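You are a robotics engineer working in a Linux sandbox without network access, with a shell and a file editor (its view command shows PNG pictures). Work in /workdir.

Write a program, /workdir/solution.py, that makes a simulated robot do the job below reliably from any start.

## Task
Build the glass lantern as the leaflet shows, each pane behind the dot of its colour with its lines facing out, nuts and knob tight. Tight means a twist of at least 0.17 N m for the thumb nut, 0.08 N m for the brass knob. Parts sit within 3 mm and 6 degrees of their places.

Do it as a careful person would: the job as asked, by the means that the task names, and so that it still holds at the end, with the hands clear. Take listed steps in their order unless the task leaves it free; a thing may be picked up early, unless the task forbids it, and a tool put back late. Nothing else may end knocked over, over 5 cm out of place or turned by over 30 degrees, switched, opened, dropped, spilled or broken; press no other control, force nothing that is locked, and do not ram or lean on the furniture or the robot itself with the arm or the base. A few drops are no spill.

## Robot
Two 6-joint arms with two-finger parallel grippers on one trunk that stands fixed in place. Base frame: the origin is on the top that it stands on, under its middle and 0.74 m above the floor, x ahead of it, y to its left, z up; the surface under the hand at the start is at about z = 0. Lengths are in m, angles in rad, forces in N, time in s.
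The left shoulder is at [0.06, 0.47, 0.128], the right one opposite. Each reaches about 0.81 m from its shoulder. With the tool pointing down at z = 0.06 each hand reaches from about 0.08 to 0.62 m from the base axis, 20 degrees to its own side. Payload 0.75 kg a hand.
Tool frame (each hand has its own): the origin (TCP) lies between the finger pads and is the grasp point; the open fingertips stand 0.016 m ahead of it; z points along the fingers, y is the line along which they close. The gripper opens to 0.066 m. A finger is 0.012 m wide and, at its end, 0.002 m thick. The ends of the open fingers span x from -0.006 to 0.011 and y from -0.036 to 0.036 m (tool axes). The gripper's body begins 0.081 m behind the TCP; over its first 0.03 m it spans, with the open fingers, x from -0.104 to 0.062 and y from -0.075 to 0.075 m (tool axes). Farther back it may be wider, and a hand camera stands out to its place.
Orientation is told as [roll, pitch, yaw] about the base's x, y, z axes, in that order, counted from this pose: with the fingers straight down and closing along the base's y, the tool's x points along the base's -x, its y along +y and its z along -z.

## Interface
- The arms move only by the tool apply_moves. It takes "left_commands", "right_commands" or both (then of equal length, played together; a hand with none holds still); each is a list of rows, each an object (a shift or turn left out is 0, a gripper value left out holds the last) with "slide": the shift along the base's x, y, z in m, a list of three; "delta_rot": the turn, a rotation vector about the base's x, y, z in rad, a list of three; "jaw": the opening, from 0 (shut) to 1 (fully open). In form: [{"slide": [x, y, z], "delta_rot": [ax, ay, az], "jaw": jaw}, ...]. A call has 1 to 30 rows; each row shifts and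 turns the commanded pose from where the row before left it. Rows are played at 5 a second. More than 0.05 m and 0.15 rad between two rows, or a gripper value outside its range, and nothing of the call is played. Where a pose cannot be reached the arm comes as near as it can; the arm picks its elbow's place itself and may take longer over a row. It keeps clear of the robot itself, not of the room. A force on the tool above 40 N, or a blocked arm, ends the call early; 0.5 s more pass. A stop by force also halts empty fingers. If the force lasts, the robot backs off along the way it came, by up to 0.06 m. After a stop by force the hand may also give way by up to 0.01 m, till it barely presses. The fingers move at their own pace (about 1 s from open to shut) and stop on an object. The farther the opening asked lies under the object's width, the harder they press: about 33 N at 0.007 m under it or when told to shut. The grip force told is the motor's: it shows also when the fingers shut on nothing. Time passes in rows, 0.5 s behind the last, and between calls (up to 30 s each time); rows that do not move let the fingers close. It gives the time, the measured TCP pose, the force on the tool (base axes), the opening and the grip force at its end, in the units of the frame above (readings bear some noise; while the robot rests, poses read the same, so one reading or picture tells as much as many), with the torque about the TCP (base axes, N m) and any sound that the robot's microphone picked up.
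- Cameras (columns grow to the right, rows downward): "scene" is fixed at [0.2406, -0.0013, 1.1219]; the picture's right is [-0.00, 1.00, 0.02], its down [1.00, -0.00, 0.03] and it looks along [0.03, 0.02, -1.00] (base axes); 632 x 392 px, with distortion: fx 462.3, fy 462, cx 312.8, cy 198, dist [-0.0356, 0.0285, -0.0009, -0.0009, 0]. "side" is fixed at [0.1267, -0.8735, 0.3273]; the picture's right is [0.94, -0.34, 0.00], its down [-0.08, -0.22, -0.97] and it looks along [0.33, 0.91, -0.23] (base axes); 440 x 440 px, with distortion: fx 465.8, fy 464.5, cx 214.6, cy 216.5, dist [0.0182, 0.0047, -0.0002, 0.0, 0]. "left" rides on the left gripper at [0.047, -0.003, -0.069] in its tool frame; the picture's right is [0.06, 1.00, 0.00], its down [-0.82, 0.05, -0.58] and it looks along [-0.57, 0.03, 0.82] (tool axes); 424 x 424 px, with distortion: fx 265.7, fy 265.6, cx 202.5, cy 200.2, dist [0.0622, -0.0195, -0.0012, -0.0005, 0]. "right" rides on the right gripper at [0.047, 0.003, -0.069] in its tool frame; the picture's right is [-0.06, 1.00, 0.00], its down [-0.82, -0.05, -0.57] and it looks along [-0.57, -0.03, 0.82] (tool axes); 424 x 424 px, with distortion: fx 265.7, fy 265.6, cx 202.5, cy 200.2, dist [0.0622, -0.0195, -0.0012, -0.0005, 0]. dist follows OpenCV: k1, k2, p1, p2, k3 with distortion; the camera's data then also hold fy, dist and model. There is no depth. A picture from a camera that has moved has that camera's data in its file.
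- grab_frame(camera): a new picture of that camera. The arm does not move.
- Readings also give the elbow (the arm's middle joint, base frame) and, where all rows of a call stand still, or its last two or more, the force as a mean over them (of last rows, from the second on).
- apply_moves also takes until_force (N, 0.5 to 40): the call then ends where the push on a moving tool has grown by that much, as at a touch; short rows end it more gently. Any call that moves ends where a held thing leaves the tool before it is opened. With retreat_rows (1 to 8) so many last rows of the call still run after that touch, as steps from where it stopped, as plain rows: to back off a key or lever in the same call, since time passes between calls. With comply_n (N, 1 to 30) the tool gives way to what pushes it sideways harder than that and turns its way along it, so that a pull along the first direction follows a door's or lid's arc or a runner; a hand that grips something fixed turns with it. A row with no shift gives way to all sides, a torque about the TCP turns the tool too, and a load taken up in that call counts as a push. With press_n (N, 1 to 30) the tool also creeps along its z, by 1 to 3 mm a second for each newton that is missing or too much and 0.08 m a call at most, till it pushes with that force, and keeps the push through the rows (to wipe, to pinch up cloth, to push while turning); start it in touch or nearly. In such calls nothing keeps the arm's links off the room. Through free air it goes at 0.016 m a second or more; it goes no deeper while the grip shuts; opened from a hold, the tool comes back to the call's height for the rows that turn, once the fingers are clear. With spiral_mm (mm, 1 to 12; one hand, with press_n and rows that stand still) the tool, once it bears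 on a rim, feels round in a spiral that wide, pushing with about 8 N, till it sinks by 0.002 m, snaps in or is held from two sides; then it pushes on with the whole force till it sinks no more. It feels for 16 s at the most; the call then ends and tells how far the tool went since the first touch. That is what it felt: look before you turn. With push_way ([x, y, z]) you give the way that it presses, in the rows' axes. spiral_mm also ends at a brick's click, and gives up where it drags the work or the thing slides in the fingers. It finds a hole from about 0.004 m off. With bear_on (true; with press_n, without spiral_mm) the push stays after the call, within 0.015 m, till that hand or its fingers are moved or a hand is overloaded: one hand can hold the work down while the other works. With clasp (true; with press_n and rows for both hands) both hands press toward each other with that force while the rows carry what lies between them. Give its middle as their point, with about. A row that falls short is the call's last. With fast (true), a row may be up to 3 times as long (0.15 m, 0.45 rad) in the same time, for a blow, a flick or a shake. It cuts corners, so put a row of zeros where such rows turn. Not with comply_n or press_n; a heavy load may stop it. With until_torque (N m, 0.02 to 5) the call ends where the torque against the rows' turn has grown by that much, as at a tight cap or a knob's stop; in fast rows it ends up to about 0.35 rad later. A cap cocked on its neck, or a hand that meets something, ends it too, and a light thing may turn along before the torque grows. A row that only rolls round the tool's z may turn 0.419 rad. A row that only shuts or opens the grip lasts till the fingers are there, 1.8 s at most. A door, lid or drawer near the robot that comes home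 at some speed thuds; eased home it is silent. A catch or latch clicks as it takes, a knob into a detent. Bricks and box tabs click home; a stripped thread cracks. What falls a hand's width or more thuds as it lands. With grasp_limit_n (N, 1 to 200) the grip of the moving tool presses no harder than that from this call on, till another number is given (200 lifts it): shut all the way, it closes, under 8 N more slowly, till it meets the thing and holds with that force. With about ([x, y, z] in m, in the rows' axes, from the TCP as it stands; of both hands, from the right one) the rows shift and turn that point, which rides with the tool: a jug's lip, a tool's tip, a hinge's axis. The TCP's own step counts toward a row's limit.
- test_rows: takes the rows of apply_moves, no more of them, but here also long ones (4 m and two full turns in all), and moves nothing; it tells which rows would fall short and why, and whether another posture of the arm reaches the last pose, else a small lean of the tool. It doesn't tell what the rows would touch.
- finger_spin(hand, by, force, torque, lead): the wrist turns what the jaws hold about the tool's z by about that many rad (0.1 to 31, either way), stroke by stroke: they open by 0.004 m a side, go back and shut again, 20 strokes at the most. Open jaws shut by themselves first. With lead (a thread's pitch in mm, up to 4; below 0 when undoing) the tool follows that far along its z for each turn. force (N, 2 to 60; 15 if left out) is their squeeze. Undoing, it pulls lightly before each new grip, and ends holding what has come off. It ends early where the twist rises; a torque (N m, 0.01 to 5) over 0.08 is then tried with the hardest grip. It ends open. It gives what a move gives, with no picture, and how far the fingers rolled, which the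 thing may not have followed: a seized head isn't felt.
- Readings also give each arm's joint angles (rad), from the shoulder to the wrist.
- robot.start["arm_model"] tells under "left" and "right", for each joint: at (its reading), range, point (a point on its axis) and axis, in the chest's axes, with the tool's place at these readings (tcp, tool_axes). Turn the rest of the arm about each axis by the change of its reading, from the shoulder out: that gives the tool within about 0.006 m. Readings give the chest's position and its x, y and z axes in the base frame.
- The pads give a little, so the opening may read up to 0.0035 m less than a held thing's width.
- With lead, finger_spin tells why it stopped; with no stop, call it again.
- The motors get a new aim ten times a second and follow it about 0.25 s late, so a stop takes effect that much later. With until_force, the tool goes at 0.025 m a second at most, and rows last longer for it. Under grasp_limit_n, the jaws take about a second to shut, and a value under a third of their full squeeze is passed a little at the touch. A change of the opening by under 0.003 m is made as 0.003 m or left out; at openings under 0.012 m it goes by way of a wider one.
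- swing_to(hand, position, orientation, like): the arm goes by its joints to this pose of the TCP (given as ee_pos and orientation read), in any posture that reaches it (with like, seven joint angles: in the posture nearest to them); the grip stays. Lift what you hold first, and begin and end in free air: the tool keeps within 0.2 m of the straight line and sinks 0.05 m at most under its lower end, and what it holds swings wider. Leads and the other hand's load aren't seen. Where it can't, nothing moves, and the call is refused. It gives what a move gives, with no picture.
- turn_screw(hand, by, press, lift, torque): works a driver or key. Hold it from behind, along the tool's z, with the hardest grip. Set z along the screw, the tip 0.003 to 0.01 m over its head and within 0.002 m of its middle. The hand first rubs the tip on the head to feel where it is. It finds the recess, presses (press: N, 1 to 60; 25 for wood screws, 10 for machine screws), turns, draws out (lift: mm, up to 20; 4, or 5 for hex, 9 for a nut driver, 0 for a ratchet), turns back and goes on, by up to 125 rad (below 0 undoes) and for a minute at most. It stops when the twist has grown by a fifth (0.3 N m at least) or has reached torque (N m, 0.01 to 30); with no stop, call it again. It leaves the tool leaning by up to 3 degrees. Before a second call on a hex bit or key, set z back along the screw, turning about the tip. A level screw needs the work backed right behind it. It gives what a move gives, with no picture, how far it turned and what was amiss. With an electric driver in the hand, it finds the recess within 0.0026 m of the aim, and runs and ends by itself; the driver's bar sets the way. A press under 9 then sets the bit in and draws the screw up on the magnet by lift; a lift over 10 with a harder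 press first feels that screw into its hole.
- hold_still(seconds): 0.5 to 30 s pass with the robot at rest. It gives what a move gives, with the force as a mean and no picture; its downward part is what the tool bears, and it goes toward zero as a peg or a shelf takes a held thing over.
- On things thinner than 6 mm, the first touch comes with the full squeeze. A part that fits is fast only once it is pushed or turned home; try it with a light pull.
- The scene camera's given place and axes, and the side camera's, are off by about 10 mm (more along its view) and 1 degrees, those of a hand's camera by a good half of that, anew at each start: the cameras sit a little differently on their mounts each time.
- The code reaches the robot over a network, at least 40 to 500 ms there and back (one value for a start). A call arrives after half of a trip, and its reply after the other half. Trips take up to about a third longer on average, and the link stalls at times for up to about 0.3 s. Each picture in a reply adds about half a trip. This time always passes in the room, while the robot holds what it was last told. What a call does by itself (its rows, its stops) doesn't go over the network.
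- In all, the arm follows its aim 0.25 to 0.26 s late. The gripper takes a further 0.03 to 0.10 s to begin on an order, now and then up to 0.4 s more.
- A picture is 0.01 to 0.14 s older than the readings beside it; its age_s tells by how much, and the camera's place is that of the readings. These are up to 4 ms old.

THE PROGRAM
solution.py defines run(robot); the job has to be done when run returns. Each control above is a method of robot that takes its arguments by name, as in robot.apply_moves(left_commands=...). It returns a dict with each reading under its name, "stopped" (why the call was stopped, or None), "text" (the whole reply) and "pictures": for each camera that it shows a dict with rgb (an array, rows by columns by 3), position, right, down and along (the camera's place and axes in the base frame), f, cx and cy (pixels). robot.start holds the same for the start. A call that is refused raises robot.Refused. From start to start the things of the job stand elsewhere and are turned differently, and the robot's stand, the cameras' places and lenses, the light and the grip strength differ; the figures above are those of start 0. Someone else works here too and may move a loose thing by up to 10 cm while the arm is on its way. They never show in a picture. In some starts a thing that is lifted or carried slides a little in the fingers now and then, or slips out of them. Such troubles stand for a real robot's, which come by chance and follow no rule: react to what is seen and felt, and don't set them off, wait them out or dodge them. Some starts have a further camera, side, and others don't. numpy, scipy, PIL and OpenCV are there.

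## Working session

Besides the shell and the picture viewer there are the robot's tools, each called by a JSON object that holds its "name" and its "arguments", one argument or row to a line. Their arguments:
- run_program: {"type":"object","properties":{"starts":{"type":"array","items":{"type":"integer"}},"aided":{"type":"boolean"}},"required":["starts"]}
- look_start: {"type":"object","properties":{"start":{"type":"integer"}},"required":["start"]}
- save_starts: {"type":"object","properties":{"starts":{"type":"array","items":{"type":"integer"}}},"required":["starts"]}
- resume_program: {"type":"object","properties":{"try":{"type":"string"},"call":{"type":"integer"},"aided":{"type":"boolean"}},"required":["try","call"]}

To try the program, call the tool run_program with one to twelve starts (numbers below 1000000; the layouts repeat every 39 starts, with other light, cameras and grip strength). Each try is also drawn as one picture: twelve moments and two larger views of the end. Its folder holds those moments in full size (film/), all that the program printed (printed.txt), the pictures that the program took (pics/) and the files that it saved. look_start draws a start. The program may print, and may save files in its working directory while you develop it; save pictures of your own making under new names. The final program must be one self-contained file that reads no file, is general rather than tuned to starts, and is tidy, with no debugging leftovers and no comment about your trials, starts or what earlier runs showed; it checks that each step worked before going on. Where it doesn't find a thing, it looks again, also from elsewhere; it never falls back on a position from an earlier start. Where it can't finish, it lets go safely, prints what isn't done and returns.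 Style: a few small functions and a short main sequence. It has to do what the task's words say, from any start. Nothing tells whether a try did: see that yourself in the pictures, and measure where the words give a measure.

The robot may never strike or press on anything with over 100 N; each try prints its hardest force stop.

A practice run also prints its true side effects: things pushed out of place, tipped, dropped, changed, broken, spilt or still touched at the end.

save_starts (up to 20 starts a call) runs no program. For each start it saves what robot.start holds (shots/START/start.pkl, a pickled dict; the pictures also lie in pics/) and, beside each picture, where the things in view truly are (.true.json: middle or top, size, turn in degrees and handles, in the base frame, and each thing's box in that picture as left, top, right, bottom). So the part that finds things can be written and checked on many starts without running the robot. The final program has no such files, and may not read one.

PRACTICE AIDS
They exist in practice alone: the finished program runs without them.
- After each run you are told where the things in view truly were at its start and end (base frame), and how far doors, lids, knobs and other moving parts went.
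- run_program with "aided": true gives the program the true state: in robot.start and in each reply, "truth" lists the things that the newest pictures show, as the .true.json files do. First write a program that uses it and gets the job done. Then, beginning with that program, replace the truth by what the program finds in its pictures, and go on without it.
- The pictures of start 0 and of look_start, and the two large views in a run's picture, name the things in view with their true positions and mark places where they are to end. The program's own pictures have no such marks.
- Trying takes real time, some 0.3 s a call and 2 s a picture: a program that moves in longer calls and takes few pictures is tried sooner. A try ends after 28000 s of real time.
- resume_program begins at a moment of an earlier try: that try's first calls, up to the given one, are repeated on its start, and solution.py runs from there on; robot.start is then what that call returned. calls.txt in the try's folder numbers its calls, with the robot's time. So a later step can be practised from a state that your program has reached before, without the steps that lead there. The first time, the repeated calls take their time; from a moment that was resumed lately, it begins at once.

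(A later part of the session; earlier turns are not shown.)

```bash
cd /workdir; cat src/d_shapes.py src/e_calibrate.py src/i_base.py
```

```text
# ---------------------------------------------------------------- the parts

COLOURS = ["red", "orange", "yellow", "green", "blue", "purple"]
BASE_RADIUS, BASE_TOP, RAIL_TOP = 0.0954, 0.02, 0.0246
POST_HEIGHT, PANE_HEIGHT, RING_HEIGHT = 0.106, 0.1, 0.008
EAVES = BASE_TOP + POST_HEIGHT
ROOF = EAVES + RING_HEIGHT
RING_RADIUS, RING_BORE, ROD_CIRCLE = 0.088, 0.03, 0.072
PANE_CIRCLE = ROD_CIRCLE * np.cos(SIXTH / 2)
RODS = [ROD_CIRCLE * heading((k + 0.5) * SIXTH) for k in range(6)]
ROD_TOPS = [0.131, 0.143] * 3


class Shape:
    def __init__(self, outline, *solids, clear=False):
        self.outline, self.solids, self.clear = outline, solids, clear


def rim(radius, near, far, eye, count, change=0):
    """A circle that lies at one height on the eye's side, and at another beyond."""
    line = circle(radius, far, count, change)
    line[line[:, 6:9] @ eye > radius, 2] = near
    return line


def base_outline(eye):
    lines = [rim(BASE_RADIUS, 0.0017, BASE_TOP - 0.0033, eye, 90, 1)]
    for k in range(6):
        out, along = heading(k * SIXTH), heading(k * SIXTH + np.pi / 2)
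        lines.append(circle(0.0096, BASE_TOP + 0.0003, 14, -1, 0.08 * out))
        for side in (1, -1):
            middle = (PANE_CIRCLE + side * 0.002) * out + RAIL_TOP * Z
            lines.append(segment(middle - 0.026 * along, middle + 0.026 * along, side * out, 8, -1))
    return np.vstack(lines)


def rods_outline(eye):
    lines = [base_outline(eye)]
    for rod, top in zip(RODS, ROD_TOPS):
        lines += [flanks([(0.003, 0.03), (0.003, 0.122)], eye, 8, at=rod), circle(0.0021, top, 6, at=rod),
                  flanks([(0.003, 0.126), (0.003, top - 0.001)], eye, int((top - 0.124) / 0.002), at=rod)]
    return np.vstack(lines)


def post_outline(eye):
    """The grooves open a sixth of a turn to either side of the post's x axis."""
    skin = np.vstack([circle(0.012, POST_HEIGHT, 40), circle(0.012, 0, 24),
                      flanks([(0.012, 0), (0.012, POST_HEIGHT)], eye, 20)])
    lines, top = [circle(0.0034, POST_HEIGHT, 14, 1)], POST_HEIGHT * Z
    for angle in (SIXTH, -SIXTH):
        out, along = heading(angle), heading(angle + np.pi / 2)
        skin = skin[skin[:, 6:9] @ out < 0.95]
        lines.append(segment(0.006 * out - 0.003 * along + top, 0.006 * out + 0.003 * along + top, out, 6))
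        for wall in (0.0035 * along, -0.0035 * along):
            lines.append(segment(0.0067 * out + wall + top, 0.011 * out + wall + top, -wall / norm(wall), 6))
            lines.append(segment(0.0115 * out + wall, 0.0115 * out + wall + top, -wall / norm(wall), 6))
    return np.vstack(lines + [skin])


def pane_outline(eye):
    """The lined face looks along the pane's y axis."""
    lines, top = [], PANE_HEIGHT * Z
    for side in (1, -1):
        face, end = side * 0.003 * Y, side * 0.029 * X
        for level in (0 * Z, top):
            lines.append(segment(level + face - 0.028 * X, level + face + 0.028 * X, side * Y, 16))
            lines.append(segment(level + end - 0.002 * Y, level + end + 0.002 * Y, side * X, 4))
        lines += [segment(end + edge, end + edge + top, side * X, 12) for edge in (face, -face)]
    return np.vstack(lines)


def ring_outline(eye):
    lines = [rim(RING_RADIUS, 0.0006, RING_HEIGHT - 0.0006, eye, 160), rim(RING_BORE, RING_HEIGHT, 0, eye, 60)]
    return np.vstack(lines + [circle(0.0036, RING_HEIGHT, 16, 1, rod) for rod in RODS])


def cup_outline(eye):
    foot = circle(0.0242, 0, 36)
    return np.vstack([foot[foot[:, 6:9] @ eye > 0.025], circle(0.025, 0.032, 36), circle(0.0219, 0.032, 36),
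                      circle(0.022, 0.0055, 36), flanks([(0.0242, 0), (0.025, 0.032)], eye, 8)])


def turned_shape(profiles, circles):
    """A shape from convex (radius, height) profiles and its sharp rims as (radius, height)."""
    rims = [circle(r, z, 12 + int(r * 900)) for r, z in circles]
    return Shape(lambda eye: np.vstack(rims + [flanks(profile, eye, 8) for profile in profiles]),
                 *[lathe(profile, sides=16) for profile in profiles])


SHAPES = {
    "base": Shape(base_outline, lathe([(BASE_RADIUS, 0), (BASE_RADIUS, BASE_TOP - 0.0033)], sides=24),
                  *[lathe([(0.003, BASE_TOP), (0.003, top)], rod, 6) for rod, top in zip(RODS, ROD_TOPS)]),
    "cup": Shape(cup_outline, lathe([(0.0242, 0), (0.025, 0.032)], sides=16), clear=True),
    "candle": turned_shape([[(0.02, 0), (0.02, 0.0485)]], [(0.02, 0), (0.02, 0.0485)]),
    "post": Shape(post_outline, lathe([(0.012, 0), (0.012, POST_HEIGHT)])),
    "pane": Shape(pane_outline, box((-0.029, 0.029), (-0.003, 0.003), (0, PANE_HEIGHT))),
    "ring": Shape(ring_outline, lathe([(RING_RADIUS, 0), (RING_RADIUS, RING_HEIGHT)], sides=36), clear=True),
    "nut": turned_shape([[(0.0125, 0), (0.0125, 0.012)]], [(0.0125, 0), (0.0125, 0.012), (0.003, 0.012)]),
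    "cap": turned_shape([[(0.034, 0.006), (0.034, 0.0075)], [(0.0213, 0), (0.0213, 0.0267)],
                         [(0.026, 0.0267), (0.003, 0.0376)], [(0.003, 0.0376), (0.003, 0.0445)]],
                        [(0.034, 0.0075), (0.026, 0.0267)]),
    "knob": turned_shape([[(0.0076, 0), (0.0076, 0.008)], [(0.0076, 0.0083), (0.0125, 0.0115), (0.0125, 0.023), (0.001, 0.0295)]],
                         [(0.0076, 0), (0.0076, 0.008), (0.0125, 0.0115), (0.0125, 0.023)]),
}


class Part:
    def __init__(self, kind, T, colour=None):
        self.kind, self.pose, self.colour = kind, T, colour
        self.shape, self.handling = SHAPES[kind], HANDLING.get(kind)
        self.seated, self.lying = kind == "base", T[2, 2] < 0.7
        self.seat, self.refuges, self.watched_from = None, (), []

    @property
    def stays_lying(self):
        return self.handling is AS_IT_LIES.get(self.kind)

    @property
    def radius(self):
        return norm(self.shape.solids[0].points[:, :2], axis=1).max()

    @property
    def solids(self):
        return [solid.at(self.pose) for solid in self.shape.solids]


def solids_of(parts):
    return [solid for part in parts for solid in part.solids]


# ---------------------------------------------------------------- looking and calibrating

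Sighting = collections.namedtuple("Sighting", "view seen weight place")


def hand_view(arm, picture):
    """The view of a hand's camera, at its true pose."""
    view = View(picture)
    view.told, view.reading = view.pose, arm.reading
    arm.q = arm.joints(view.told @ inv(arm.bracket))
    arm.carry_along()
    view.pose = arm.tcp @ arm.mount
    view.blinds = fingers(inv(arm.mount), arm.opening)
    return view


def snap(arm):
    return hand_view(arm, arm.robot.grab_frame(camera=arm.side)["pictures"][arm.side])


def viewpoint(arm, target, azimuth, lean, distance, ahead=0.35):
    """A tool pose whose camera sees the target at an angle ahead of the way that the fingers point."""
    axes = tool_axes(azimuth, lean)
    eye = target - distance * axes @ [-np.sin(ahead), 0, np.cos(ahead)]
    return arm.within_reach(pose(eye - axes @ arm.mount[:3, 3], axes), target)


def match_readings(arm):
    """Finds the camera's bracket and the steady shift between the readings and the places told with pictures."""
    views = [sighting.view for sighting in arm.sightings]
    terms = np.vstack([np.c_[view.reading[:3, :3], np.eye(3)] for view in views] + [0.1 * np.eye(6)[3:]])
    sums = np.concatenate([(view.told - view.reading)[:3, 3] for view in views] + [np.zeros(3)])
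    place, arm.shift = np.linalg.lstsq(terms, sums, rcond=None)[0].reshape(2, 3)
    axes = Rotation.from_matrix([(inv(view.reading) @ view.told)[:3, :3] for view in views]).mean()
    arm.bracket = pose(place, axes.as_matrix())


def calibrate(arms, places):
    """Solves for the joint offsets, the cameras' mounts and the places where the base has stood."""
    starts = [upright(T[:3, 3] * [1, 1, 0], bearing(T[:3, 0])) for T in places]
    spread = np.r_[np.tile([0.03] * 6 + [0.005] * 3 + [0.01] * 3, 2), np.tile([0.05, 0.05, 0.2], len(places))]
    joints = [[arm.joints(sighting.view.told @ inv(arm.bracket)) for sighting in arm.sightings] for arm in arms]

    def unpack(x):
        return x[:24].reshape(2, 2, 6), [T @ upright([a, b, 0], c) for T, (a, b, c) in zip(starts, x[24:].reshape(-1, 3))]

    def misfit(x):
        errors, poses = unpack(x)
        return np.concatenate([x / spread] + [
            weight @ six_of(inv(arm.forward(q + offsets) @ arm.bracket @ motion(shift) @ seen) @ poses[place])
            for arm, (offsets, shift), angles in zip(arms, errors, joints)
            for q, (_, seen, weight, place) in zip(angles, arm.sightings)])

    errors, places[:] = unpack(least_squares(misfit, 0 * spread, x_scale=spread, loss="soft_l1", f_scale=2).x)
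    for arm, (offsets, shift) in zip(arms, errors):
        arm.offsets, arm.mount = offsets, arm.bracket @ motion(shift)


def record_sighting(arm, view, T, information, place):
    floor = np.diag([2e-4] * 3 + [5e-4] * 3) ** 2
    weight = np.linalg.cholesky(inv(inv(information) + floor)).T
    arm.sightings.append(Sighting(view, inv(view.pose) @ T, weight, place))
    match_readings(arm)


# ---------------------------------------------------------------- the base: finding it, and bringing it within reach

STUDIES = [(0, 0, 0.3, 0.3), (0, 0, 0.6, 0.36), (1.4, 0, 0.3, 0.28), (-1.4, 0, 0.3, 0.28), (0, 0, 0, 0.25),
           (2.6, 0, 0.6, 0.28), (0.7, 1.2, 0.45, 0.27), (-0.7, -1.2, 0.45, 0.27)]
BASE_REACH = {"left": 0.535, "right": 0.465}
PULL_HEIGHT = 0.068
LANTERN_FREEDOM = [0.002, 0.002, 0.002, FIXED, FIXED, 0.01]


def spot_base(view, guess):
    """The base's pose as one view tells it, the share of its outline that was found and the information matrix."""
    base, freedom = Part("base", guess), [0.02] * 3 + [0.1] * 3
    best = fit([view], base, guess, freedom)
    if best[1] < 0.85:
        for (_, T), turn in itertools.product(proposals(Survey([view]), "base", 3), np.arange(-3, 3) * SIXTH / 6):
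            start = upright(T[:3, 3], bearing(guess[:3, 0]) + turn)
            best = max(best, fit([view], base, start, freedom, spans=(14, 8, 5, 3, 2, 2)), key=lambda x: x[1])
    T, share, information = best
    return T, share * (len(outline_in(view, base.shape, T)[0]) > 110), information


def study_pose(arm, base, azimuth, towards, lean, distance):
    target = carry(base.pose, BASE_TOP * Z)
    radial = arm.radial(target)
    T = viewpoint(arm, target, radial + azimuth, tipping(radial + towards, lean), distance)
    return arm.within_reach(lifted(T, max(0, 0.175 - T[2, 3])))


def find_base(bench):
    """Looks for the base from one place after another."""
    for arm in bench.arms:
        stations = [study_pose(arm, bench.base, *STUDIES[0])] * (bench.base in bench.parts)
        for T in stations + [survey_poses(arm, bench.surveys)[index] for index in (0, 7, 1, 8, 9, 6, 2)]:
            travel(bench, arm, T, opening=OPEN)
            T, share, _ = spot_base(snap(arm), bench.base.pose)
            if share > LOOKS["base"].share:
                bench.parts += [bench.base] * (bench.base not in bench.parts)
                return bench.shift_lantern(upright(T[:3, 3] * [1, 1, 0], bearing(T[:3, 0])) @ inv(bench.base.pose))
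    raise Trouble("the base is nowhere to be seen")


def study_base(bench):
    """Calibrates both arms on the base, and reads which rods are long and which dot is where."""
    base, views = bench.base, []
    bench.places.append(base.pose)
    for arm, study in itertools.product(bench.arms, STUDIES):
        T = study_pose(arm, base, *study)
        if arm.reaches(T) and gap(hand(T, OPEN), bench.fixtures) > 0.015:
            travel(bench, arm, T, opening=OPEN)
            view = snap(arm)
            T, share, information = spot_base(view, base.pose)
            if share > LOOKS["base"].share:
                if apart(T, base.pose) > (0.025 if len(arm.sightings) > 2 else 0.07):
                    raise Trouble("the base has moved")
                record_sighting(arm, view, T, information, len(bench.places) - 1)
                calibrate(bench.arms, bench.places)
                base.pose = bench.places[-1]
                views.append((arm, view))
    if min(sum(owner is arm for owner, _ in views) for arm in bench.arms) < 4:
        raise Trouble("the base was not seen well enough")
    for arm, view in views:
        view.pose = arm.forward(arm.joints(view.told @ inv(arm.bracket)) + arm.offsets) @ arm.mount
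        view.blinds = fingers(inv(arm.mount), OPEN)
    survey = Survey([view for _, view in views])
    if rod_lengths(survey, base) @ np.sign(np.array(ROD_TOPS) - np.mean(ROD_TOPS)) < 0:
        base.pose = base.pose @ upright(0 * Z, SIXTH)
    bench.dots = read_dots(survey, base)


def overreach(bench, spots):
    """How much too far from the shoulders, or too near the camera's pole, the base would stand at these spots."""
    return sum((arm.span(spots) - BASE_REACH[arm.side]).clip(0) for arm in bench.arms) + (0.195 - norm(spots, axis=-1)).clip(0)


def lane_for(bench):
    """Points along the best way for the base, to a place where both arms reach all over it."""
    start = bench.base.pose[:3, 3] * [1, 1, 0]
    movable = [part for part in bench.parts if part.pose[2, 3] < 0.006]
    ends = CELLS[95:155:2, 285:335].reshape(-1, 1, 1, 3)
    share = np.linspace(0, 1, 21)[:, None]
    bends = np.linspace(-0.04, 0.04, 5)[:, None, None] * Y * np.minimum(1, norm(ends - start, axis=-1, keepdims=True) / 0.15)
    lanes = start + share * (ends - start) + bends * np.sin(np.pi * share)
    room = bench.room(lanes, *movable) - BASE_RADIUS
    squeeze = 0.3 * (0.015 - room).clip(0) + 3 * (0.004 - room).clip(0)
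    length = norm(np.diff(lanes, axis=2), axis=-1).sum(-1)
    cost = overreach(bench, ends[:, 0]) + (squeeze - squeeze[..., :1]).max(-1) + 0.05 * length
    return lanes[np.unravel_index(np.argmin(cost), cost.shape)]


def clear_lane(bench, lane):
    """Moves the loose parts that stand in the base's way aside."""
    def from_lane(spots):
        return norm(spots[..., None, :2] - lane[:, :2], axis=-1).min(-1) - BASE_RADIUS

    for part in bench.parts:
        near = from_lane(part.pose[:3, 3])
        behind = near > apart(part.pose, bench.base.pose) - BASE_RADIUS - 0.002
        if not part.seated and part.pose[2, 3] < 0.006 and near < part.radius + 0.02 and not behind:
            owner = bench.nearer_arm(part.pose)
            shift_part(bench, plan_shift(bench, part, lambda spots: 20 * (part.radius + 0.06 - from_lane(spots)).clip(0)
                                         + 5 * (owner.span(spots) - 0.53).clip(0)))


def pull_base(bench, shift):
    """Slides the base over the table by the rod that leads the way, gripped low so that nothing tips."""
    base, options = bench.base, []
    for arm, rod, side, skew in itertools.product(bench.arms, RODS, (1, -1), (0, -0.25, 0.25)):
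        astray = abs(wrap(bearing(base.pose[:3, :3] @ rod) - bearing(shift)))
        T = pose(carry(base.pose, rod + PULL_HEIGHT * Z), tool_axes(bearing(shift) + side * np.pi / 2 + skew))
        if astray < SIXTH:
            cost = sum(strain(arm, G, 0.1) for G in (T, pose(shift) @ T)) + crowding(bench, arm, base, pose(shift) @ T, 0.026)
            options.append((cost + 2 * astray + abs(skew) + crowding(bench, arm, None, T, 0.026), arm, inv(base.pose) @ T))
    cost, arm, hold = min(options, key=lambda option: option[0])
    if cost == np.inf:
        raise Trouble("no hand can get at the base's rods")
    travel(bench, arm, arm.within_reach(lifted(base.pose @ hold, 0.11), carry(base.pose @ hold, 0.075 * -Z)), opening=0.026)
    for height in (0.075, 0.035, 0):
        base.pose, share = refit(bench, [snap(arm)], base, LANTERN_FREEDOM, None, [0.008] * 3, [base.pose])
        if share < 0.5:
            raise Trouble("the base is no longer where it was seen")
        arm.go(arm.within_reach(lifted(base.pose @ hold, height)), stride=0.012)
    arm.jaws(0, 33)
    start, lag = arm.tcp, np.zeros(3)
    for share in (0.4, 1):
        arm.go(pose(share * shift + lag) @ start, stride=0.008, learn=0)
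        lag = 0.8 * (share * shift + (start - arm.tcp)[:3, 3]) * [1, 1, 0]
    arm.relax()
    bench.shift_lantern(pose((arm.tcp - start)[:3, 3] * [1, 1, 0]))
    arm.jaws(0.03)
    rise(arm, 0.11)


def place_base(bench):
    """Step one: the base stands where both arms reach it, and both are calibrated on it there."""
    find_base(bench)
    study_base(bench)
    take_stock(bench)
    for pulls in range(7):
        lane = lane_for(bench)
        if norm(lane[-1] - lane[0]) < 0.012 or overreach(bench, lane[0]) < overreach(bench, lane[-1]) + 0.005:
            break
        clear_lane(bench, lane)
        ahead = lane[norm(lane - lane[0], axis=1) < 0.08][-1]
        pull_base(bench, ahead - lane[0])
        find_base(bench)
    if pulls:
        study_base(bench)
        take_stock(bench)
    bench.base.shape = Shape(rods_outline, *SHAPES["base"].solids)
```

```bash
cd /workdir; cat src/h_handle.py
```

```text
# ---------------------------------------------------------------- taking and setting down

# The openings on and clear of a part, the height of the hold on it and its depth beyond the TCP, the grip force,
# the number of equal turns on its seat (0 for a round part) and the play at the mouth of its guide.
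Handling = collections.namedtuple("Handling", "width clear height depth force turns play")
HANDLING = {
    "cup": Handling(0.05, 0.056, 0.028, 0.013, 20, 0, 0.001),
    "candle": Handling(0.04, 0.052, 0.042, 0.006, 20, 0, 0.001),
    "post": Handling(0.024, 0.038, 0.092, 0, 26, 1, 0.0008),
    "pane": Handling(0.006, 0.018, 0.091, 0, 26, 1, 0.0005),
    "ring": Handling(0.058, 0.066, 0.014, 0, 33, 6, 0.0008),
    "nut": Handling(0.025, 0.039, 0.008, 0.0125, 33, 0, 0.0008),
    "cap": Handling(0.052, 0.066, 0.027, 0.005, 26, 0, 0.0008),
    "knob": Handling(0.025, 0.039, 0.017, 0.007, 33, 0, 0.0008),
}
AS_IT_LIES = {"nut": Handling(0.012, 0.026, 0.006, 0.011, 33, 0, 0), "knob": Handling(0.025, 0.039, 0.017, 0.011, 33, 0, 0)}
Plan = collections.namedtuple("Plan", "cost arm part hold seat")
NO_PLAN = Plan(np.inf, None, None, None, None)


def hold_of(kind, azimuth, lean=0.0, depth=None):
    """The tool's pose in the frame of a part that it grips across the middle."""
    handling = HANDLING[kind]
    return pose(handling.height * Z, tool_axes(azimuth, tipping(azimuth, lean))) @ pose(-(depth or handling.depth) * Z)


def holds(part, straight):
    """The holds by which a part can be taken, each with how awkward it is."""
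    kind, handling = part.kind, part.handling
    if part.stays_lying:
        pads, sides = (Z, (np.pi / 2, -np.pi / 2)) if kind == "nut" else (Y, (0, np.pi))
        return [(abs(lean) / 2, pose(handling.height * Z, rot(lean * pads) @ rot(np.pi / 2 * Y)) @ upright(-handling.depth * Z, side))
                for lean in np.arange(-3, 4) * 0.25 for side in sides]
    if part.lying:
        return [(less, hold_of(kind, azimuth, np.cos(azimuth) * (SLANTS[kind] + most - less), 0.011))
                for azimuth, most in ((0, 0.85), (np.pi, 0.72)) for less in (0, 0.15, 0.3)]
    if kind == "ring":
        middle, clearance = (RING_RADIUS + RING_BORE) / 2, max(0, 0.0035 - part.pose[2, 3])
        return [(0, pose(middle * heading(k * SIXTH) + clearance * Z) @ hold_of(kind, k * SIXTH + side * np.pi / 2))
                for k in range(6) for side in (1, -1)]
    azimuths, drops = ((0, np.pi), (0.006, 0, 0.012)) if kind == "pane" else (np.arange(24) * np.pi / 12, (0,))
    leans, dread = (0,) if straight else np.arange(-4, 5) * 0.12, 1 if handling.turns else 2
    return [(dread * abs(lean) + 2 * max(0, lean - 0.24) + 30 * abs(drop - drops[0]), lifted(hold_of(kind, azimuth, lean), -drop))
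            for azimuth, lean, drop in itertools.product(azimuths, leans, drops)]


def turns_on(seat, part, count):
    """A part's pose on a seat in so many turns. One that lay on its side is left so, or slanting, to fall on its foot."""
    slant = TOPPLED[part.kind][0] if part.stays_lying else SLANTS[part.kind] if part.lying else 0
    rest = pose(part.radius * np.sin(slant) * Z, rot(Y * slant))
    return [seat @ upright(0 * Z, k * 2 * np.pi / count) @ rest for k in range(count)]


def strain(arm, T, rise, slack=0.02):
    """How hard it is for an arm to bring its tool down to a pose from above, where it may fall short by the slack."""
    top = lifted(T, rise)
    excess = norm(arm.wrist(top)) - WRIST_REACH
    if excess > slack or not arm.reaches(T) or not arm.reaches(arm.within_reach(top)):
        return np.inf
    twist, bend = np.abs(arm.readings_for(T)[[3, 5]]), arm.readings_for(top)[4]
    if bend > JOINT_HIGH[4]:
        return np.inf
    stretch = 20 * max(0, excess + 0.012) + 100 * max(0, excess - 0.03)
    return stretch + 0.02 * twist.sum() + 2 * max(0, twist[1] - 2.6) + 2 * max(0, bend - 1.95)


def crowding(bench, arm, part, T, opening):
    """How near the hand comes to other things at a pose, and on its way down to it."""
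    column = [hand(arm.within_reach(lifted(T, height)), opening) for height in (0, 0.05, 0.1, 0.15)]
    room = gap(sum(column, []), bench.obstacles(part), 0.015)
    points = np.vstack([solid.points for solid in column[0]])
    clutter = bench.from_clutter(points[points[:, 2] < 0.025]).min() if points[:, 2].min() < 0.012 else 1
    return np.inf if room < 0.001 else 40 * (0.015 - room + max(0, 0.015 - clutter))


def effort_of_taking(bench, arm, part, T):
    """How hard it will be to take a part once it lies at a pose."""
    return min(awkward + strain(arm, T @ hold, 0.03) + crowding(bench, arm, part, T @ hold, 0.047)
               for awkward, hold in holds(Part(part.kind, T), False))


def remembered(function):
    """Keeps the results of a function of an arm and a pose."""
    known = {}

    def wrapper(arm, T):
        key = arm, (T.round(4) + 0.0).tobytes()
        return known[key] if key in known else known.setdefault(key, function(arm, T))
    return wrapper


def plan(bench, part, seat, rise, straight=False):
    """The easiest way for one arm to take a part and to set it on a seat, in any of its equal turns."""
    handling, options, best = part.handling, [], NO_PLAN
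    seats = turns_on(seat, part, handling.turns or 24)
    strain_there = remembered(lambda arm, T: strain(arm, T, rise, 0.002 if straight else 0.042))
    crowding_here = remembered(lambda arm, T: crowding(bench, arm, part, T, min(OPEN, handling.width + 0.022)))
    crowding_there = remembered(lambda arm, T: crowding(bench, arm, part, T, handling.clear))
    effort_after = remembered(lambda arm, T: effort_of_taking(bench, arm, part, T) if part.stays_lying else 0)
    for arm, (awkward, hold) in itertools.product(bench.arms, holds(part, straight)):
        cost = awkward + strain(arm, part.pose @ hold, 0.03)
        if cost < np.inf:
            options += [Plan(cost + strain_there(arm, seat @ hold), arm, part, hold, seat) for seat in seats]
    for way in sorted(options, key=lambda option: option.cost):
        if way.cost >= best.cost:
            break
        cost = way.cost + crowding_here(way.arm, part.pose @ way.hold) + crowding_there(way.arm, way.seat @ way.hold)
        cost += effort_after(way.arm, way.seat)
        if cost < best.cost:
            best = way._replace(cost=cost)
    return best


def refit(bench, views, part, freedom, frame=None, reach=(0, 0, 0), starts=()):
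    """The pose that fits the views best, of those near the part's own and within reach of the starts."""
    others = solids_of(other for other in bench.parts if other is not part)
    best = fit(views, part, part.pose, freedom, frame, (5, 3, 2, 2), others)[:2]
    if best[1] < 0.8:
        for T in [T for start in starts for T in scan(views, part.shape, start, reach, others, 3)]:
            T, share, _ = fit(views, part, T, freedom, frame, (5, 3, 2, 2), others)
            if share > best[1] + 0.12:
                best = T, share - 0.1
    return best


def see_loose(bench, arm, part, reach=0.004, view=None):
    """Corrects the pose of a part at rest; gives the share of its outline that was found."""
    reach = [reach, reach, 0 if part.lying else min(reach, 0.006 + np.ptp(LOOKS[part.kind].levels))]
    part.pose, share = refit(bench, [view or snap(arm)], part, *at_rest(part, part.pose, 0.0005 if part.lying else 0.003, 0.1),
                             reach, [part.pose])
    return share


def is_as_known(view, part):
    """Whether a post's grooves still lie as they were seen, and a pane still has its colour."""
    if part.kind == "post":
        return not groove_turn([(view, part.pose)])
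    return part.kind != "pane" or pane_colours(Survey([view]), [part], COLOURS) == [part.colour]


def in_fingers(arm):
    """The held part as a body, which most easily swings about the line between the pads."""
    part = arm.held
    frame = pose(carry(arm.tcp, part.handling.depth * Z), part.pose[:3, :3] @ rot(Z * bearing(arm.grip[1, :3])))
    turn = {"post": 0.04, "ring": 0.04, "pane": 0.005}.get(part.kind, FIXED)
    return Body([part], frame, [0.0007, 0.0015, 0.0015, 0.025, 0.009, turn])


def see_held(bench, arm, views):
    """Corrects the pose of the part in the fingers, where it may have swung or slid down."""
    (part,), frame, freedom = in_fingers(arm)
    swings = [angle * frame[:3, 0] for angle in np.arange(-6, 7) * (0.12 if part.kind in BRASS and len(views) > 1 else 0.04)]
    swings += [angle * frame[:3, 1] for angle in (-0.05, 0.05) if part.kind == "ring"]
    slide = min(0.014, LOOKS[part.kind].top / 3)
    starts = [turned_about(lifted(part.pose, 0.006 - slide), frame[:3, 3], swing) for swing in swings]
    part.pose, _ = refit(bench, views, part, freedom, frame, [0, 0, slide + 0.003], starts)
    arm.grip = inv(arm.tcp) @ part.pose


def is_holding(arm, part):
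    return abs(arm.opening - part.handling.width + 0.0015) < 0.0035


def close_in(bench, arm, part, hold, heights, see, force):
    """Brings the open fingers round a part, seeing it anew at each of the heights, and shuts them."""
    for attempt, height in enumerate(heights + [0] * 7):
        arm.alight(arm.within_reach(lifted(part.pose @ hold, height)))
        if see(bench, arm, part) < 0.7 * LOOKS[part.kind].share:
            raise Trouble("the %s is no longer where it was seen" % part.kind)
        if norm((part.pose @ hold - arm.tcp)[:3, 3]) < 0.0016 + 0.0003 * attempt:
            break
    else:
        raise Trouble("the fingers do not get round the " + part.kind)
    arm.jaws(0, force)
    if not is_holding(arm, part):
        raise Trouble("the fingers missed the " + part.kind)
    arm.held, arm.grip = part, inv(arm.tcp) @ part.pose
    arm.grip[1, 3] = inv(hold)[1, 3]


def rise(arm, height):
    start = arm.tcp
    arm.go(*[arm.within_reach(lifted(start, share * height)) for share in (0.5, 1)], stride=0.012)


def take(bench, way):
    """Grips a part and lifts it clear."""
    arm, part = way.arm, way.part
    opening = min(OPEN, part.handling.width + 0.022)
    travel(bench, arm, arm.within_reach(lifted(part.pose @ way.hold, 0.05)), opening=opening)
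    view, expected = snap(arm), part.pose
    if see_loose(bench, arm, part, 0.015, view) < 0.75 * LOOKS[part.kind].share or not is_as_known(view, part):
        bench.letdowns.append(expected)
        raise Trouble("the %s is no longer as it was seen" % part.kind)
    close_in(bench, arm, part, way.hold, [0.022], see_loose, part.handling.force)
    part.refuges = refuges(bench, arm, part, part.pose)
    rise(arm, 0.06)


def carrying(arm, seat, height, entry):
    """The tool pose that has the held part over its seat, tipped about the mouth of its guide if out of reach."""
    return arm.within_reach(lifted(seat, height) @ inv(arm.grip), carry(seat, entry * Z))


def offset_of(part, seat):
    """Where a part's origin is in the frame of its seat, and how far it is turned."""
    local = inv(seat) @ part.pose
    turns = part.handling.turns
    return local[:3, 3], wrap(bearing(local[:3, 0]), 2 * np.pi / turns) if turns else 0.0


def sink(arm, depth, stride=0.002):
    """Lowers the tool from where it is, with no sideways correction."""
    start = arm.tcp
    steps = np.linspace(0, depth, 2 + int(abs(depth) / stride))[1:]
    arm.follow([lifted(start, -step) for step in steps], learn=0)


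def let_go(arm):
    part, arm.held = arm.held, None
    arm.jaws(part.handling.clear)


def feel_down(arm, seat):
    """Lowers the held part in steps for as long as it follows; tells whether it got down to the seat's level."""
    heights = [np.inf, (arm.held.pose - seat)[2, 3]]
    while -0.004 < heights[-1] < heights[-2] - 0.004:
        sink(arm, 0.008)
        heights.append((arm.held.pose - seat)[2, 3])
    arm.relax()
    return heights[-1] < 0.006


def set_down(bench, arm, seat):
    """Stands the held part on the table, or in its holder, whose slot it feels for."""
    part = arm.held
    travel(bench, arm, carrying(arm, seat, 0.05, 0))
    for aside in (0, 1, -1, 2, -2, 0, 3, -3, 4, -4):
        see_held(bench, arm, [snap(arm)])
        above = (0.036, 0.026) if part.kind == "pane" else (0.02, 0.008)
        arm.go(*[carrying(arm, seat @ pose(0.001 * aside * Y), height, 0) for height in above], stride=0.005)
        if feel_down(arm, seat):
            break
    else:
        raise Trouble("the %s does not come down" % part.kind)
    let_go(arm)
    rise(arm, 0.045)
    part.lying, part.handling = part.stays_lying, HANDLING[part.kind]
    part.pose = seat if part.lying else upright(part.pose[:3, 3], bearing(part.pose[:3, 0]))
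    if see_loose(bench, arm, part, 0.012) < LOOKS[part.kind].share:
        raise Trouble("the %s did not stay where it was set down" % part.kind)


def free_spots(bench, part, cost_of):
    """Some places on the table with room for a part, apart from each other and the best first."""
    spots, chosen = CELLS[70:320:8, 90:-90:8].reshape(-1, 3), []
    room = bench.room(spots, part) - part.radius
    headroom = np.min([solid.distance(spots + 0.11 * Z) for solid in bench.obstacles(part)], axis=0)
    cost = cost_of(spots) + 10 * (0.05 - room).clip(0) + 3 * (0.12 - headroom).clip(0) + 0.3 * norm(spots - part.pose[:3, 3], axis=1)
    for index in np.argsort(cost):
        if room[index] > 0.015 and all(norm(spots[index] - spot) > 0.035 for spot in chosen):
            chosen.append(spots[index])
    return [pose(spot) for spot in chosen[:16]]


def stretch_of(arm):
    """A cost for places on the table, which grows where the arm must stretch."""
    return lambda spots: 10 * (arm.span(spots) - 0.5).clip(0)


def refuges(bench, arm, part, home):
    """The places where a part in hand may be left, each given once: where it stood, if no peg is there, then free ones."""
    if part.kind in ("pane", "ring") or home[2, 3] < 0.006 and not part.lying:
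        yield home
    if part.kind != "pane":
        yield from free_spots(bench, part, stretch_of(arm))


def put_away(bench, arm):
    """Stands the held part where the hand has room for it."""
    part = arm.held

    def cost_of(seat):
        T = seat @ inv(arm.grip)
        return strain(arm, T, 0.05) + crowding(bench, arm, part, T, part.handling.clear)

    for spot in part.refuges:
        seat = min(turns_on(spot, part, 1 if part.kind == "pane" else 12), key=cost_of)
        if cost_of(seat) < (3 if part.kind == "pane" else 0.8):
            return set_down(bench, arm, seat)
    raise Trouble("there is no place to put the %s down" % part.kind)


def plan_shift(bench, part, cost_of, onward=lambda spot: 0):
    """The way to a free place on the table, weighing what the place costs and what the way on from there would."""
    best = NO_PLAN._replace(part=part)
    for rank, spot in enumerate(free_spots(bench, part, cost_of)):
        way = plan(bench, part, spot, 0.03)
        if way.cost < best.cost:
            best = min(best, way._replace(cost=way.cost + 0.05 * rank + onward(spot)), key=lambda way: way.cost)
        if best.cost < 0.8 + 0.2 * rank:
            break
    return best


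def shift_part(bench, way):
    if not way.arm:
        raise Trouble("there is no way to move the %s" % way.part.kind)
    take(bench, way)
    set_down(bench, way.arm, way.seat)


def stand_up(bench, part):
    """Stands a lying part on its foot. One that lies awkwardly for that is first carried off as it lies."""
    cost_of = stretch_of(bench.nearer_arm(part.pose))
    way = plan_shift(bench, part, cost_of)
    part.handling = AS_IT_LIES[part.kind]
    away = plan_shift(bench, part, cost_of)
    if away.cost + 0.3 < way.cost:
        shift_part(bench, away)
        way = plan_shift(bench, part, cost_of)
    part.handling = HANDLING[part.kind]
    shift_part(bench, way)
```

```bash
cd /workdir; cat src/j_build.py
```

```text
# ---------------------------------------------------------------- building

Seat = collections.namedtuple("Seat", "name kind anchor local entry colour", defaults=[None])
LOOSE_FITS = ("cup", "candle", "cap")
LEVER = {"pane": 0.029, "ring": ROD_CIRCLE, "post": 0.015}
PROBES = [[0 * X, 0 * X]] + [[0 * X] + [r * heading(a * np.pi / 2) for a in (1, 3, 0, 2, 0.5, 2.5, 1.5, 3.5)] for r in (1, 2)]


def seats_of(dots):
    """The leaflet's steps after the first: which part goes where, and how far above its seat its guide begins."""
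    return ([Seat("cup", "cup", "base", pose(BASE_TOP * Z), 0.005), Seat("candle", "candle", "base", pose(0.0255 * Z), 0.0265)]
            + [Seat("post %d" % (k + 1), "post", "base", upright(RODS[k] + BASE_TOP * Z, (k + 3.5) * SIXTH), ROD_TOPS[k] - BASE_TOP)
               for k in range(6)]
            + [Seat(colour + " pane", "pane", "base", upright(PANE_CIRCLE * heading(k * SIXTH) + RAIL_TOP * Z, (k - 1.5) * SIXTH),
                    EAVES - RAIL_TOP, colour) for k, colour in enumerate(dots)]
            + [Seat("top ring", "ring", "base", pose(EAVES * Z), max(ROD_TOPS) - EAVES)]
            + [Seat("thumb nut %d" % (k // 2 + 1), "nut", "base", pose(RODS[k] + ROOF * Z), ROD_TOPS[k] - ROOF) for k in (1, 3, 5)]
            + [Seat("cap", "cap", "ring", pose(0.0032 * Z), 0.0048), Seat("knob", "knob", "cap", pose(0.0366 * Z), 0.008)])


def locate(bench, seat):
    return bench.seated(seat.anchor)[0].pose @ seat.local


def read_lines(bench, pane):
    """Looks at both faces of a pane, and turns its pose so that its y axis leaves the lined one."""
    arm, marks = bench.nearer_arm(pane.pose), []
    for _ in range(2):
        pane.pose = pane.pose @ upright(0 * Z, np.pi)
        facing, target = bearing(-pane.pose[:3, 1]), carry(pane.pose, 0.085 * Z)
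        poses = (viewpoint(arm, target, facing + skew, tipping(facing + skew, lean), distance)
                 for distance, lean, skew in itertools.product((0.2, 0.25), (0.4, 0.2), (0, 0.35, -0.35)))
        travel(bench, arm, first_free(bench, arm, poses), opening=OPEN)
        view = snap(arm)
        T, _ = refit(bench, [view], pane, [0.003] * 3 + [FIXED] * 3)
        marks.append(lines_on(view, T))
    if marks[0] > marks[1]:
        pane.pose = pane.pose @ upright(0 * Z, np.pi)


def fetch(bench, seat):
    """Takes the part for a seat, by way of a place on the table if no one arm can do it. Gives the part."""
    def best_way(parts):
        ways = [plan(bench, part, locate(bench, seat), seat.entry + 0.012, seat.kind in THREADS) for part in parts]
        return min(ways, key=lambda way: way.cost)

    parts = [part for part in bench.loose(seat.kind) if part.colour == seat.colour]
    if not parts:
        raise Trouble("no %s was found" % seat.kind)
    if seat.kind == "pane":
        read_lines(bench, parts[0])
    for part in parts:
        if part.lying:
            stand_up(bench, part)
    way = best_way(parts)
    if not way.arm and not HANDLING[seat.kind].turns:
        owner = bench.nearer_arm(locate(bench, seat))
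        part = min(parts, key=lambda part: owner.span(part.pose[:3, 3]))
        mover = bench.nearer_arm(part.pose)
        shift_part(bench, plan_shift(
            bench, part, lambda spots: 30 * (owner.span(spots) - 0.555).clip(0) + 5 * (mover.span(spots) - 0.555).clip(0),
            lambda spot: best_way([Part(part.kind, spot)]).cost))
        way = best_way([part])
    if not way.arm:
        raise Trouble("no arm can bring the %s to its place" % seat.kind)
    way.part.seat = seat._replace(local=seat.local @ inv(locate(bench, seat)) @ way.seat)
    bench.builder = way.arm
    take(bench, way)
    return way.part


def post_watcher(bench, arm, part):
    """Brings the other hand's camera to where it sees the mouth of a part's guide from the side."""
    watcher, seat, hold = bench.other(arm), locate(bench, part.seat), inv(part.pose) @ arm.tcp
    mouth = carry(seat, part.seat.entry * Z)
    heights = np.linspace(-0.02, max(0.05, offset_of(part, seat)[0][2] + 0.01), 5)
    sweep = [solid for height, turn in itertools.product(heights, np.arange(10 if part.kind in THREADS else 1) * np.pi / 5)
             for solid in hand(arm.within_reach(seat @ upright(height * Z, turn) @ hold, mouth), 0.045)]
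    across = arm.tcp[:3, 0 if part.kind in ("post", "pane", "ring") else 1]
    options = sorted(itertools.product(watcher.radial(mouth) + np.arange(-4, 5) * 0.25, (0.3, 0.45, 0.6),
                                       (0.2, 0.225, 0.25, 0.28), (0.35, 0.5, 0.65)),
                     key=lambda o: 0.7 * abs(heading(o[0]) @ across) + 0.1 * abs(o[0] - watcher.radial(mouth))
                     + 1.5 * o[1] + 8 * o[2] + abs(o[3] - 0.5) + 2 * sum(max(0, 0.7 - abs(wrap(o[0] - a))) for a in part.watched_from))
    poses = (viewpoint(watcher, mouth, azimuth, tipping(azimuth, np.pi / 2 - dip - ahead), distance, ahead)
             for azimuth, dip, distance, ahead in options)
    watcher.go(*route(bench, watcher, first_free(bench, watcher, poses, sweep)), opening=OPEN)
    bench.watcher, bench.mismatch = watcher, pose()
    part.watched_from = [bearing(-watcher.tcp[:3, 0])]


def both_views(bench, arm, part):
    """Pictures by the hand that works on a part and by the one that watches it."""
    if not bench.watcher:
        post_watcher(bench, arm, part)
    own, side = snap(arm), snap(bench.watcher)
    side.pose = bench.mismatch @ side.pose
    side.blinds += fingers(inv(side.pose) @ arm.tcp, arm.opening)
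    return [own, side]


def match(bench, views, body):
    """Fits the lantern, the watcher's camera and one part to both views at once.

    Gives the share of the part's outline that was found, or 1 where too little of it can show to doubt it."""
    (part,), before = body.things, views[1].pose
    marks, others = landmarks(bench, part)
    frame = upright(carry(locate(bench, part.seat), part.seat.entry * Z))
    bodies = [Body(bench.built, frame, LANTERN_FREEDOM), Body(views[1:], frame, [0.003] * 3 + [0.005] * 3), body]
    bodies += [Body([cap], cap.pose, [0.002] * 2 + [FIXED] * 4) for cap in marks if cap.kind == "cap"]
    hits, _ = adjust(views, [part] + marks, bodies, others=others)
    bench.mismatch = views[1].pose @ inv(before) @ bench.mismatch
    if share_of(np.concatenate(hits[1:])) < 0.35:
        raise Trouble("the lantern is no longer where it was seen")
    return share_of(hits[0]) if len(hits[0]) > 35 else 1.0


def in_seat(part):
    """A part in its guide as a body."""
    play = 0.002 if part.kind in LOOSE_FITS else 0.0007
    return Body([part], part.pose, [play, play, 0.003, FIXED, FIXED, 0.05 if part.handling.turns else FIXED])


def see_offset(bench, arm, doubt=0.72):
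    """Looks with both hands, and gives the held part's shift and turn from its seat."""
    part = arm.held
    views = both_views(bench, arm, part)
    if match(bench, views, in_fingers(arm)) < doubt:
        see_held(bench, arm, views)
        if match(bench, views, in_fingers(arm)) < 0.6 * LOOKS[part.kind].share:
            raise Trouble("the %s is not seen in the fingers" % part.seat.name)
    arm.grip = inv(arm.tcp) @ part.pose
    return offset_of(part, locate(bench, part.seat))


def over_seat(bench, arm, height, aside=np.zeros(3)):
    """The tool pose that has the held part at a height over its seat."""
    seat = arm.held.seat
    return carrying(arm, locate(bench, seat) @ pose(aside), height, seat.entry)


def hover(bench, arm):
    seat = arm.held.seat
    travel(bench, arm, over_seat(bench, arm, max(seat.entry + 0.03, max(ROD_TOPS) + 0.015 - locate(bench, seat)[2, 3])))
    see_offset(bench, arm)


def line_up(bench, arm, probe):
    """Brings the held part just over the mouth of its guide, till the picture shows it there. Gives the gap."""
    seat, play = arm.held.seat, arm.held.handling.play
    aside = 1.4 * play * probe
    for attempt in range(12):
        arm.go(*[over_seat(bench, arm, seat.entry + height, aside) for height in (0.012, 0.004)], stride=0.004)
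        shift, turn = see_offset(bench, arm)
        miss = norm((shift - aside)[:2] * ([0.6, 1] if seat.kind == "pane" else 1)) + 0.5 * abs(turn) * LEVER.get(seat.kind, 0)
        if miss < play * (1 + attempt / 8):
            break
    return shift[2] - seat.entry


def lower(bench, arm):
    """Lowers the held part for as long as it follows; tells whether it got to its seat."""
    def slide(start, end):
        levels = np.linspace(start, end, 4 + int(abs(end - start) / 0.005))
        arm.follow([over_seat(bench, arm, level) for level in levels], learn=0)

    seat, stalls = arm.held.seat, 0
    last = seat.entry
    while True:
        shift, _ = see_offset(bench, arm, 0.4)
        height, shallow = shift[2], seat.entry - shift[2] < min(0.015, max(0.005, seat.entry / 3))
        if norm(shift[:2]) > 0.0045:
            rise(arm, seat.entry + 0.004 - height)
            return False
        if height < min(0.003 + 0.0003 * stalls, seat.entry / 2):
            return True
        if height > last - 0.002:
            if shallow:
                return False
            stalls += 1
        if stalls > 3:
            slide(height, seat.entry + 0.01)
            raise Trouble("the %s sticks" % seat.name)
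        slide(height - 0.003, max(height - (0.02 if shallow or stalls else 1), -0.004 * (1 + min(stalls, 2))))
        last = height


def centre(bench, arm):
    """Sets a part that has play on its seat down again, till it stands in the middle."""
    for _ in range(3 * (arm.held.kind in LOOSE_FITS)):
        if norm(offset_of(arm.held, locate(bench, arm.held.seat))[0][:2]) > 0.0014:
            arm.alight(over_seat(bench, arm, -0.0005))
            see_offset(bench, arm, 0.4)


def insert(bench, arm):
    """Finds the mouth of the guide with the held part, and lowers the part to its seat."""
    for probes in PROBES:
        hover(bench, arm)
        for probe in probes:
            sink(arm, line_up(bench, arm, probe) + 0.009)
            if lower(bench, arm):
                return centre(bench, arm)
    raise Trouble("the %s does not go in" % arm.held.seat.name)


def height_of(bench, part):
    return offset_of(part, locate(bench, part.seat))[0][2]


def see_seated(bench, arm, part):
    """Measures a part in its guide with both hands; gives the share of its outline that was found."""
    seat = locate(bench, part.seat)
    shift, turn = offset_of(part, seat)
    kept = [part.kind in LOOSE_FITS] * 2 + [part.kind in THREADS or 0.003 < shift[2] < 0.007]
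    part.pose = seat @ upright(np.clip(shift * kept, [-0.003, -0.003, 0], [0.003, 0.003, 0.007]), turn * (part.kind == "post"))
    views = both_views(bench, arm, part)
    share = match(bench, views, in_seat(part))
    if part.kind == "post" and share < 0.8:
        on_rails = [locate(bench, part.seat) @ upright((RAIL_TOP - BASE_TOP) * Z, yaw) for yaw in np.arange(30) * np.pi / 15]
        part.pose, _ = refit(bench, views, part, in_seat(part).freedom, starts=on_rails)
        share = match(bench, views, in_seat(part))
    return share


def is_seated(bench, arm, part):
    """Whether a part is seen in its guide."""
    return see_seated(bench, arm, part) > 0.9 * LOOKS[part.kind].share


def settle(bench, arm, part):
    """Takes hold again of a part that is in its guide but off its seat, and works it into place."""
    grip, turn = arm.grip, offset_of(part, locate(bench, part.seat))[1] * (part.kind == "post")
    twist = np.clip(-turn, -0.7, 0.7)
    close_in(bench, arm, part, upright(0 * Z, -turn - twist / 2) @ inv(grip), [0.02], see_seated, part.handling.force)
    part.seated = False
    arm.go(turned_about(arm.tcp, part.pose[:3, 3], twist * Z), learn=0)
    if height_of(bench, part) > 0.002:
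        sink(arm, height_of(bench, part) + 0.005)
    centre(bench, arm)
    let_go(arm)
    part.seated, arm.grip = True, grip


def leave(bench, arm, part):
    """Draws the open hand off a part and checks that the part sits on its seat; sets it right if it is a little off."""
    for play in (0.0016, 0.002, 0.0026):
        rise(arm, 0.045)
        part.seated = is_seated(bench, arm, part)
        shift, turn = offset_of(part, locate(bench, part.seat))
        if part.seated and norm(shift) < 0.003 and abs(turn) < 0.1 and (part.kind not in LOOSE_FITS or norm(shift[:2]) < play):
            part.pose = locate(bench, part.seat) @ pose(shift * [1, 1, 0] * (part.kind == "cap"))
            return
        if not part.seated or part.kind in THREADS:
            break
        settle(bench, arm, part)
    raise Trouble("the %s is not in its place" % part.seat.name)


# ---------------------------------------------------------------- screwing

# The twists are the wrist's readings, so they allow for its friction; the push keeps the cap from turning with the knob.
Thread = collections.namedtuple("Thread", "enough plenty push")
THREADS = {"nut": Thread(0.3, 0.36, 0), "knob": Thread(0.17, 0.23, 11)}
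PITCH, FLAT, ACROSS_FLATS = 0.001, np.pi / 4, 0.0233


def stroke_for(bench, arm, T):
    """The turn about the upright, by whole flats of a nut, that winds the wrist back from a pose, and the stroke from there."""
    angles = np.linspace(-2.78, 2.78, 38) - arm.readings_for(T)[5]
    free = [gap(hand(T @ upright(0 * Z, angle), 0.04), bench.fixtures) > 0.012 for angle in angles]
    runs = [[angle for angle, _ in run] for clear, run in itertools.groupby(zip(angles, free), lambda x: x[1]) if clear]
    longest = max(runs, key=len, default=[0])
    back = FLAT * np.floor(-longest[0] / FLAT)
    if longest[-1] + back < 0.3:
        raise Trouble("the hand has no room to turn")
    return back, longest[-1] + back


def turn_wrist(arm, aim, angle, **options):
    """Turns the wrist alone, clockwise, on from the joints' commands in aim."""
    aims = np.tile(aim, (2 + int(abs(angle) / 0.14), 1))
    aims[:, 5] += np.linspace(0, angle, len(aims))
    arm.play(aims, **options)
    if not is_holding(arm, arm.held):
        raise Trouble("the %s has slipped from the fingers" % arm.held.kind)


def roll(arm, angle, push, **options):
    """Turns the wrist while the arm pushes down so many newtons."""
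    turn_wrist(arm, arm.q + friction(arm.q)[0] + push * give(arm.q), angle, **options)


def tighten(arm, stroke, thread):
    """Turns the held part on in short steps, till the twist is there or the fingers slip; tells whether it is tight."""
    start, end, twist, peak = arm.tcp, arm.q[5] + stroke, 0, 0
    roll(arm, 0, thread.push)
    while arm.q[5] < end - 0.15:
        turn_wrist(arm, arm.aim, 0.1 if twist > 0.12 else 0.2, pause=2)
        if norm((arm.tcp - start)[:3, 3]) > 0.0065:
            break
        twist = arm.reply[arm.side + "_wrist_torque"][2]
        peak = max(peak, twist)
        if peak > thread.plenty or peak > max(thread.enough, twist + 0.05):
            break
    return peak > thread.enough


def check_square(arm):
    if arm.grip[2, 2] > -np.cos(0.17):
        raise Trouble("the %s has tipped in the fingers" % arm.held.kind)


def start_thread(bench, arm):
    """Sets the held part on its thread and gives it a first turn; it has to be seen upright and well down the thread."""
    part = arm.held
    check_square(arm)
    back, stroke = stroke_for(bench, arm, over_seat(bench, arm, 0))
    part.seat = part.seat._replace(local=part.seat.local @ upright(0 * Z, back))
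    hover(bench, arm)
    for probe in PROBES[0] + PROBES[1]:
        check_square(arm)
        sink(arm, line_up(bench, arm, probe) + 0.008)
        wound = arm.q[5]
        roll(arm, stroke, 6, until_torque=0.15)
        shift, _ = see_offset(bench, arm)
        if shift[2] < part.seat.entry - 0.0014 and norm(shift[:2]) < 0.003 and part.pose[2, 2] > np.cos(0.17):
            return arm.relax()
        roll(arm, wound - arm.q[5], 0)
    raise Trouble("the %s does not take its thread" % part.seat.name)


def regrip(bench, arm, part, height, on_corners):
    """Winds the open hand back and grips a part on its thread; gives the stroke that the wrist has from there."""
    seat = locate(bench, part.seat)
    azimuth = bearing(-(inv(seat) @ arm.tcp)[:3, 0]) + on_corners * FLAT / 2
    back, stroke = stroke_for(bench, arm, seat @ hold_of(part.kind, azimuth))
    part.pose, hold = lifted(seat, max(0, height)), hold_of(part.kind, azimuth + back)
    if norm((part.pose @ hold - arm.tcp)[:3, 3]) > 0.02:
        travel(bench, arm, lifted(part.pose @ hold, 0.03), opening=0.045)
        see_seated(bench, arm, part)
    close_in(bench, arm, part, hold, [], see_seated, 33)
    return stroke


def fasten(bench, arm, part):
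    """Turns a part down its thread, stroke by stroke, till it is tight."""
    thread, height, on_corners, tight = THREADS[part.kind], height_of(bench, part), False, False
    total = idle = 0
    while not tight:
        if total > 90 or idle > 25:
            raise Trouble("the %s does not get tight" % part.seat.name)
        stroke = regrip(bench, arm, part, height, on_corners)
        height, wound = (height + 2 * height_of(bench, part)) / 3, arm.q[5]
        if height < 0.0021:
            push = min(thread.push, 0.4 * arm.reply[arm.side + "_finger_force"]) * (1 + max(0, idle - 6) / 25)
            tight = tighten(arm, stroke, thread._replace(push=push))
        else:
            roll(arm, stroke, 4, until_torque=0.15)
        turned, on_corners = arm.q[5] - wound, arm.opening > ACROSS_FLATS
        arm.relax()
        let_go(arm)
        total, idle = total + max(1, turned), idle + turned * (height < 0.0006)
        height -= PITCH * turned / (2 * np.pi)


# ---------------------------------------------------------------- the job

def install(bench, seat):
    """Brings a part to its seat and checks it there; takes up the work where an earlier attempt left it."""
    part = next((part for part in bench.seated(seat.kind) if part.seat.name == seat.name), None)
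    bench.workpiece = part = part or bench.builder.held or fetch(bench, seat)
    if not part.seated:
        (start_thread if seat.kind in THREADS else insert)(bench, bench.builder)
        let_go(bench.builder)
        part.seated = True
    if seat.kind in THREADS:
        fasten(bench, bench.builder, part)
    leave(bench, bench.builder, part)
    bench.workpiece = None


def free_hands(bench):
    """Opens each hand, unless it carries a part, and raises it."""
    for arm in bench.arms:
        arm.relax()
        if arm.held and (arm.held.seated or not is_holding(arm, arm.held)):
            let_go(arm)
        elif not arm.held:
            arm.jaws(min(OPEN, arm.opening + 0.012))
    for arm in bench.arms:
        if arm.tcp[2, 3] < 0.22 and arm is not bench.watcher:
            rise(arm, 0.23 - arm.tcp[2, 3])


def stayed(bench, arm, part):
    """Whether a part that has left the fingers at its guide is seen in it, on a second look."""
    if apart(part.pose, locate(bench, part.seat)) > 0.01:
        return False
    travel(bench, arm, arm.within_reach(lifted(locate(bench, part.seat), 0.045) @ inv(arm.grip)), opening=part.handling.clear)
    part.seated = is_seated(bench, arm, part)
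    return part.seated


def recover(bench, attempt):
    """Sorts things out after a mishap; unless the part is still in hand or in its guide, looks over the table anew."""
    part, bench.workpiece = bench.workpiece, None
    free_hands(bench)
    if part and attempt % 2 and (bench.builder.held or stayed(bench, bench.builder, part)):
        return
    for arm in bench.arms:
        if arm.held:
            put_away(bench, arm)
    if bench.dots:
        take_stock(bench)
    if part and part.seated:
        stayed(bench, bench.builder, part)


def persist(bench, step, *arguments):
    """Tries a step, and tries again after a mishap."""
    for attempt in range(8):
        try:
            if attempt:
                recover(bench, attempt)
            return step(bench, *arguments)
        except Trouble as trouble:
            print("Trouble:", trouble)
    raise Trouble("too many mishaps")


def withdraw(bench):
    """Stands whatever is still in hand on the table, and parks both arms."""
    free_hands(bench)
    for arm in bench.arms:
        if arm.held:
            put_away(bench, arm)
        park(bench, arm)


def run(robot):
    bench, undone = Bench(robot), ["everything"]
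    try:
        persist(bench, place_base)
        undone = [seat.name for seat in seats_of(bench.dots)]
        for seat in seats_of(bench.dots):
            persist(bench, install, seat)
            undone.remove(seat.name)
    except Trouble:
        print("Not done:", ", ".join(undone))
    try:
        persist(bench, withdraw)
    except Trouble:
        print("Not done: the hands are not parked")
```

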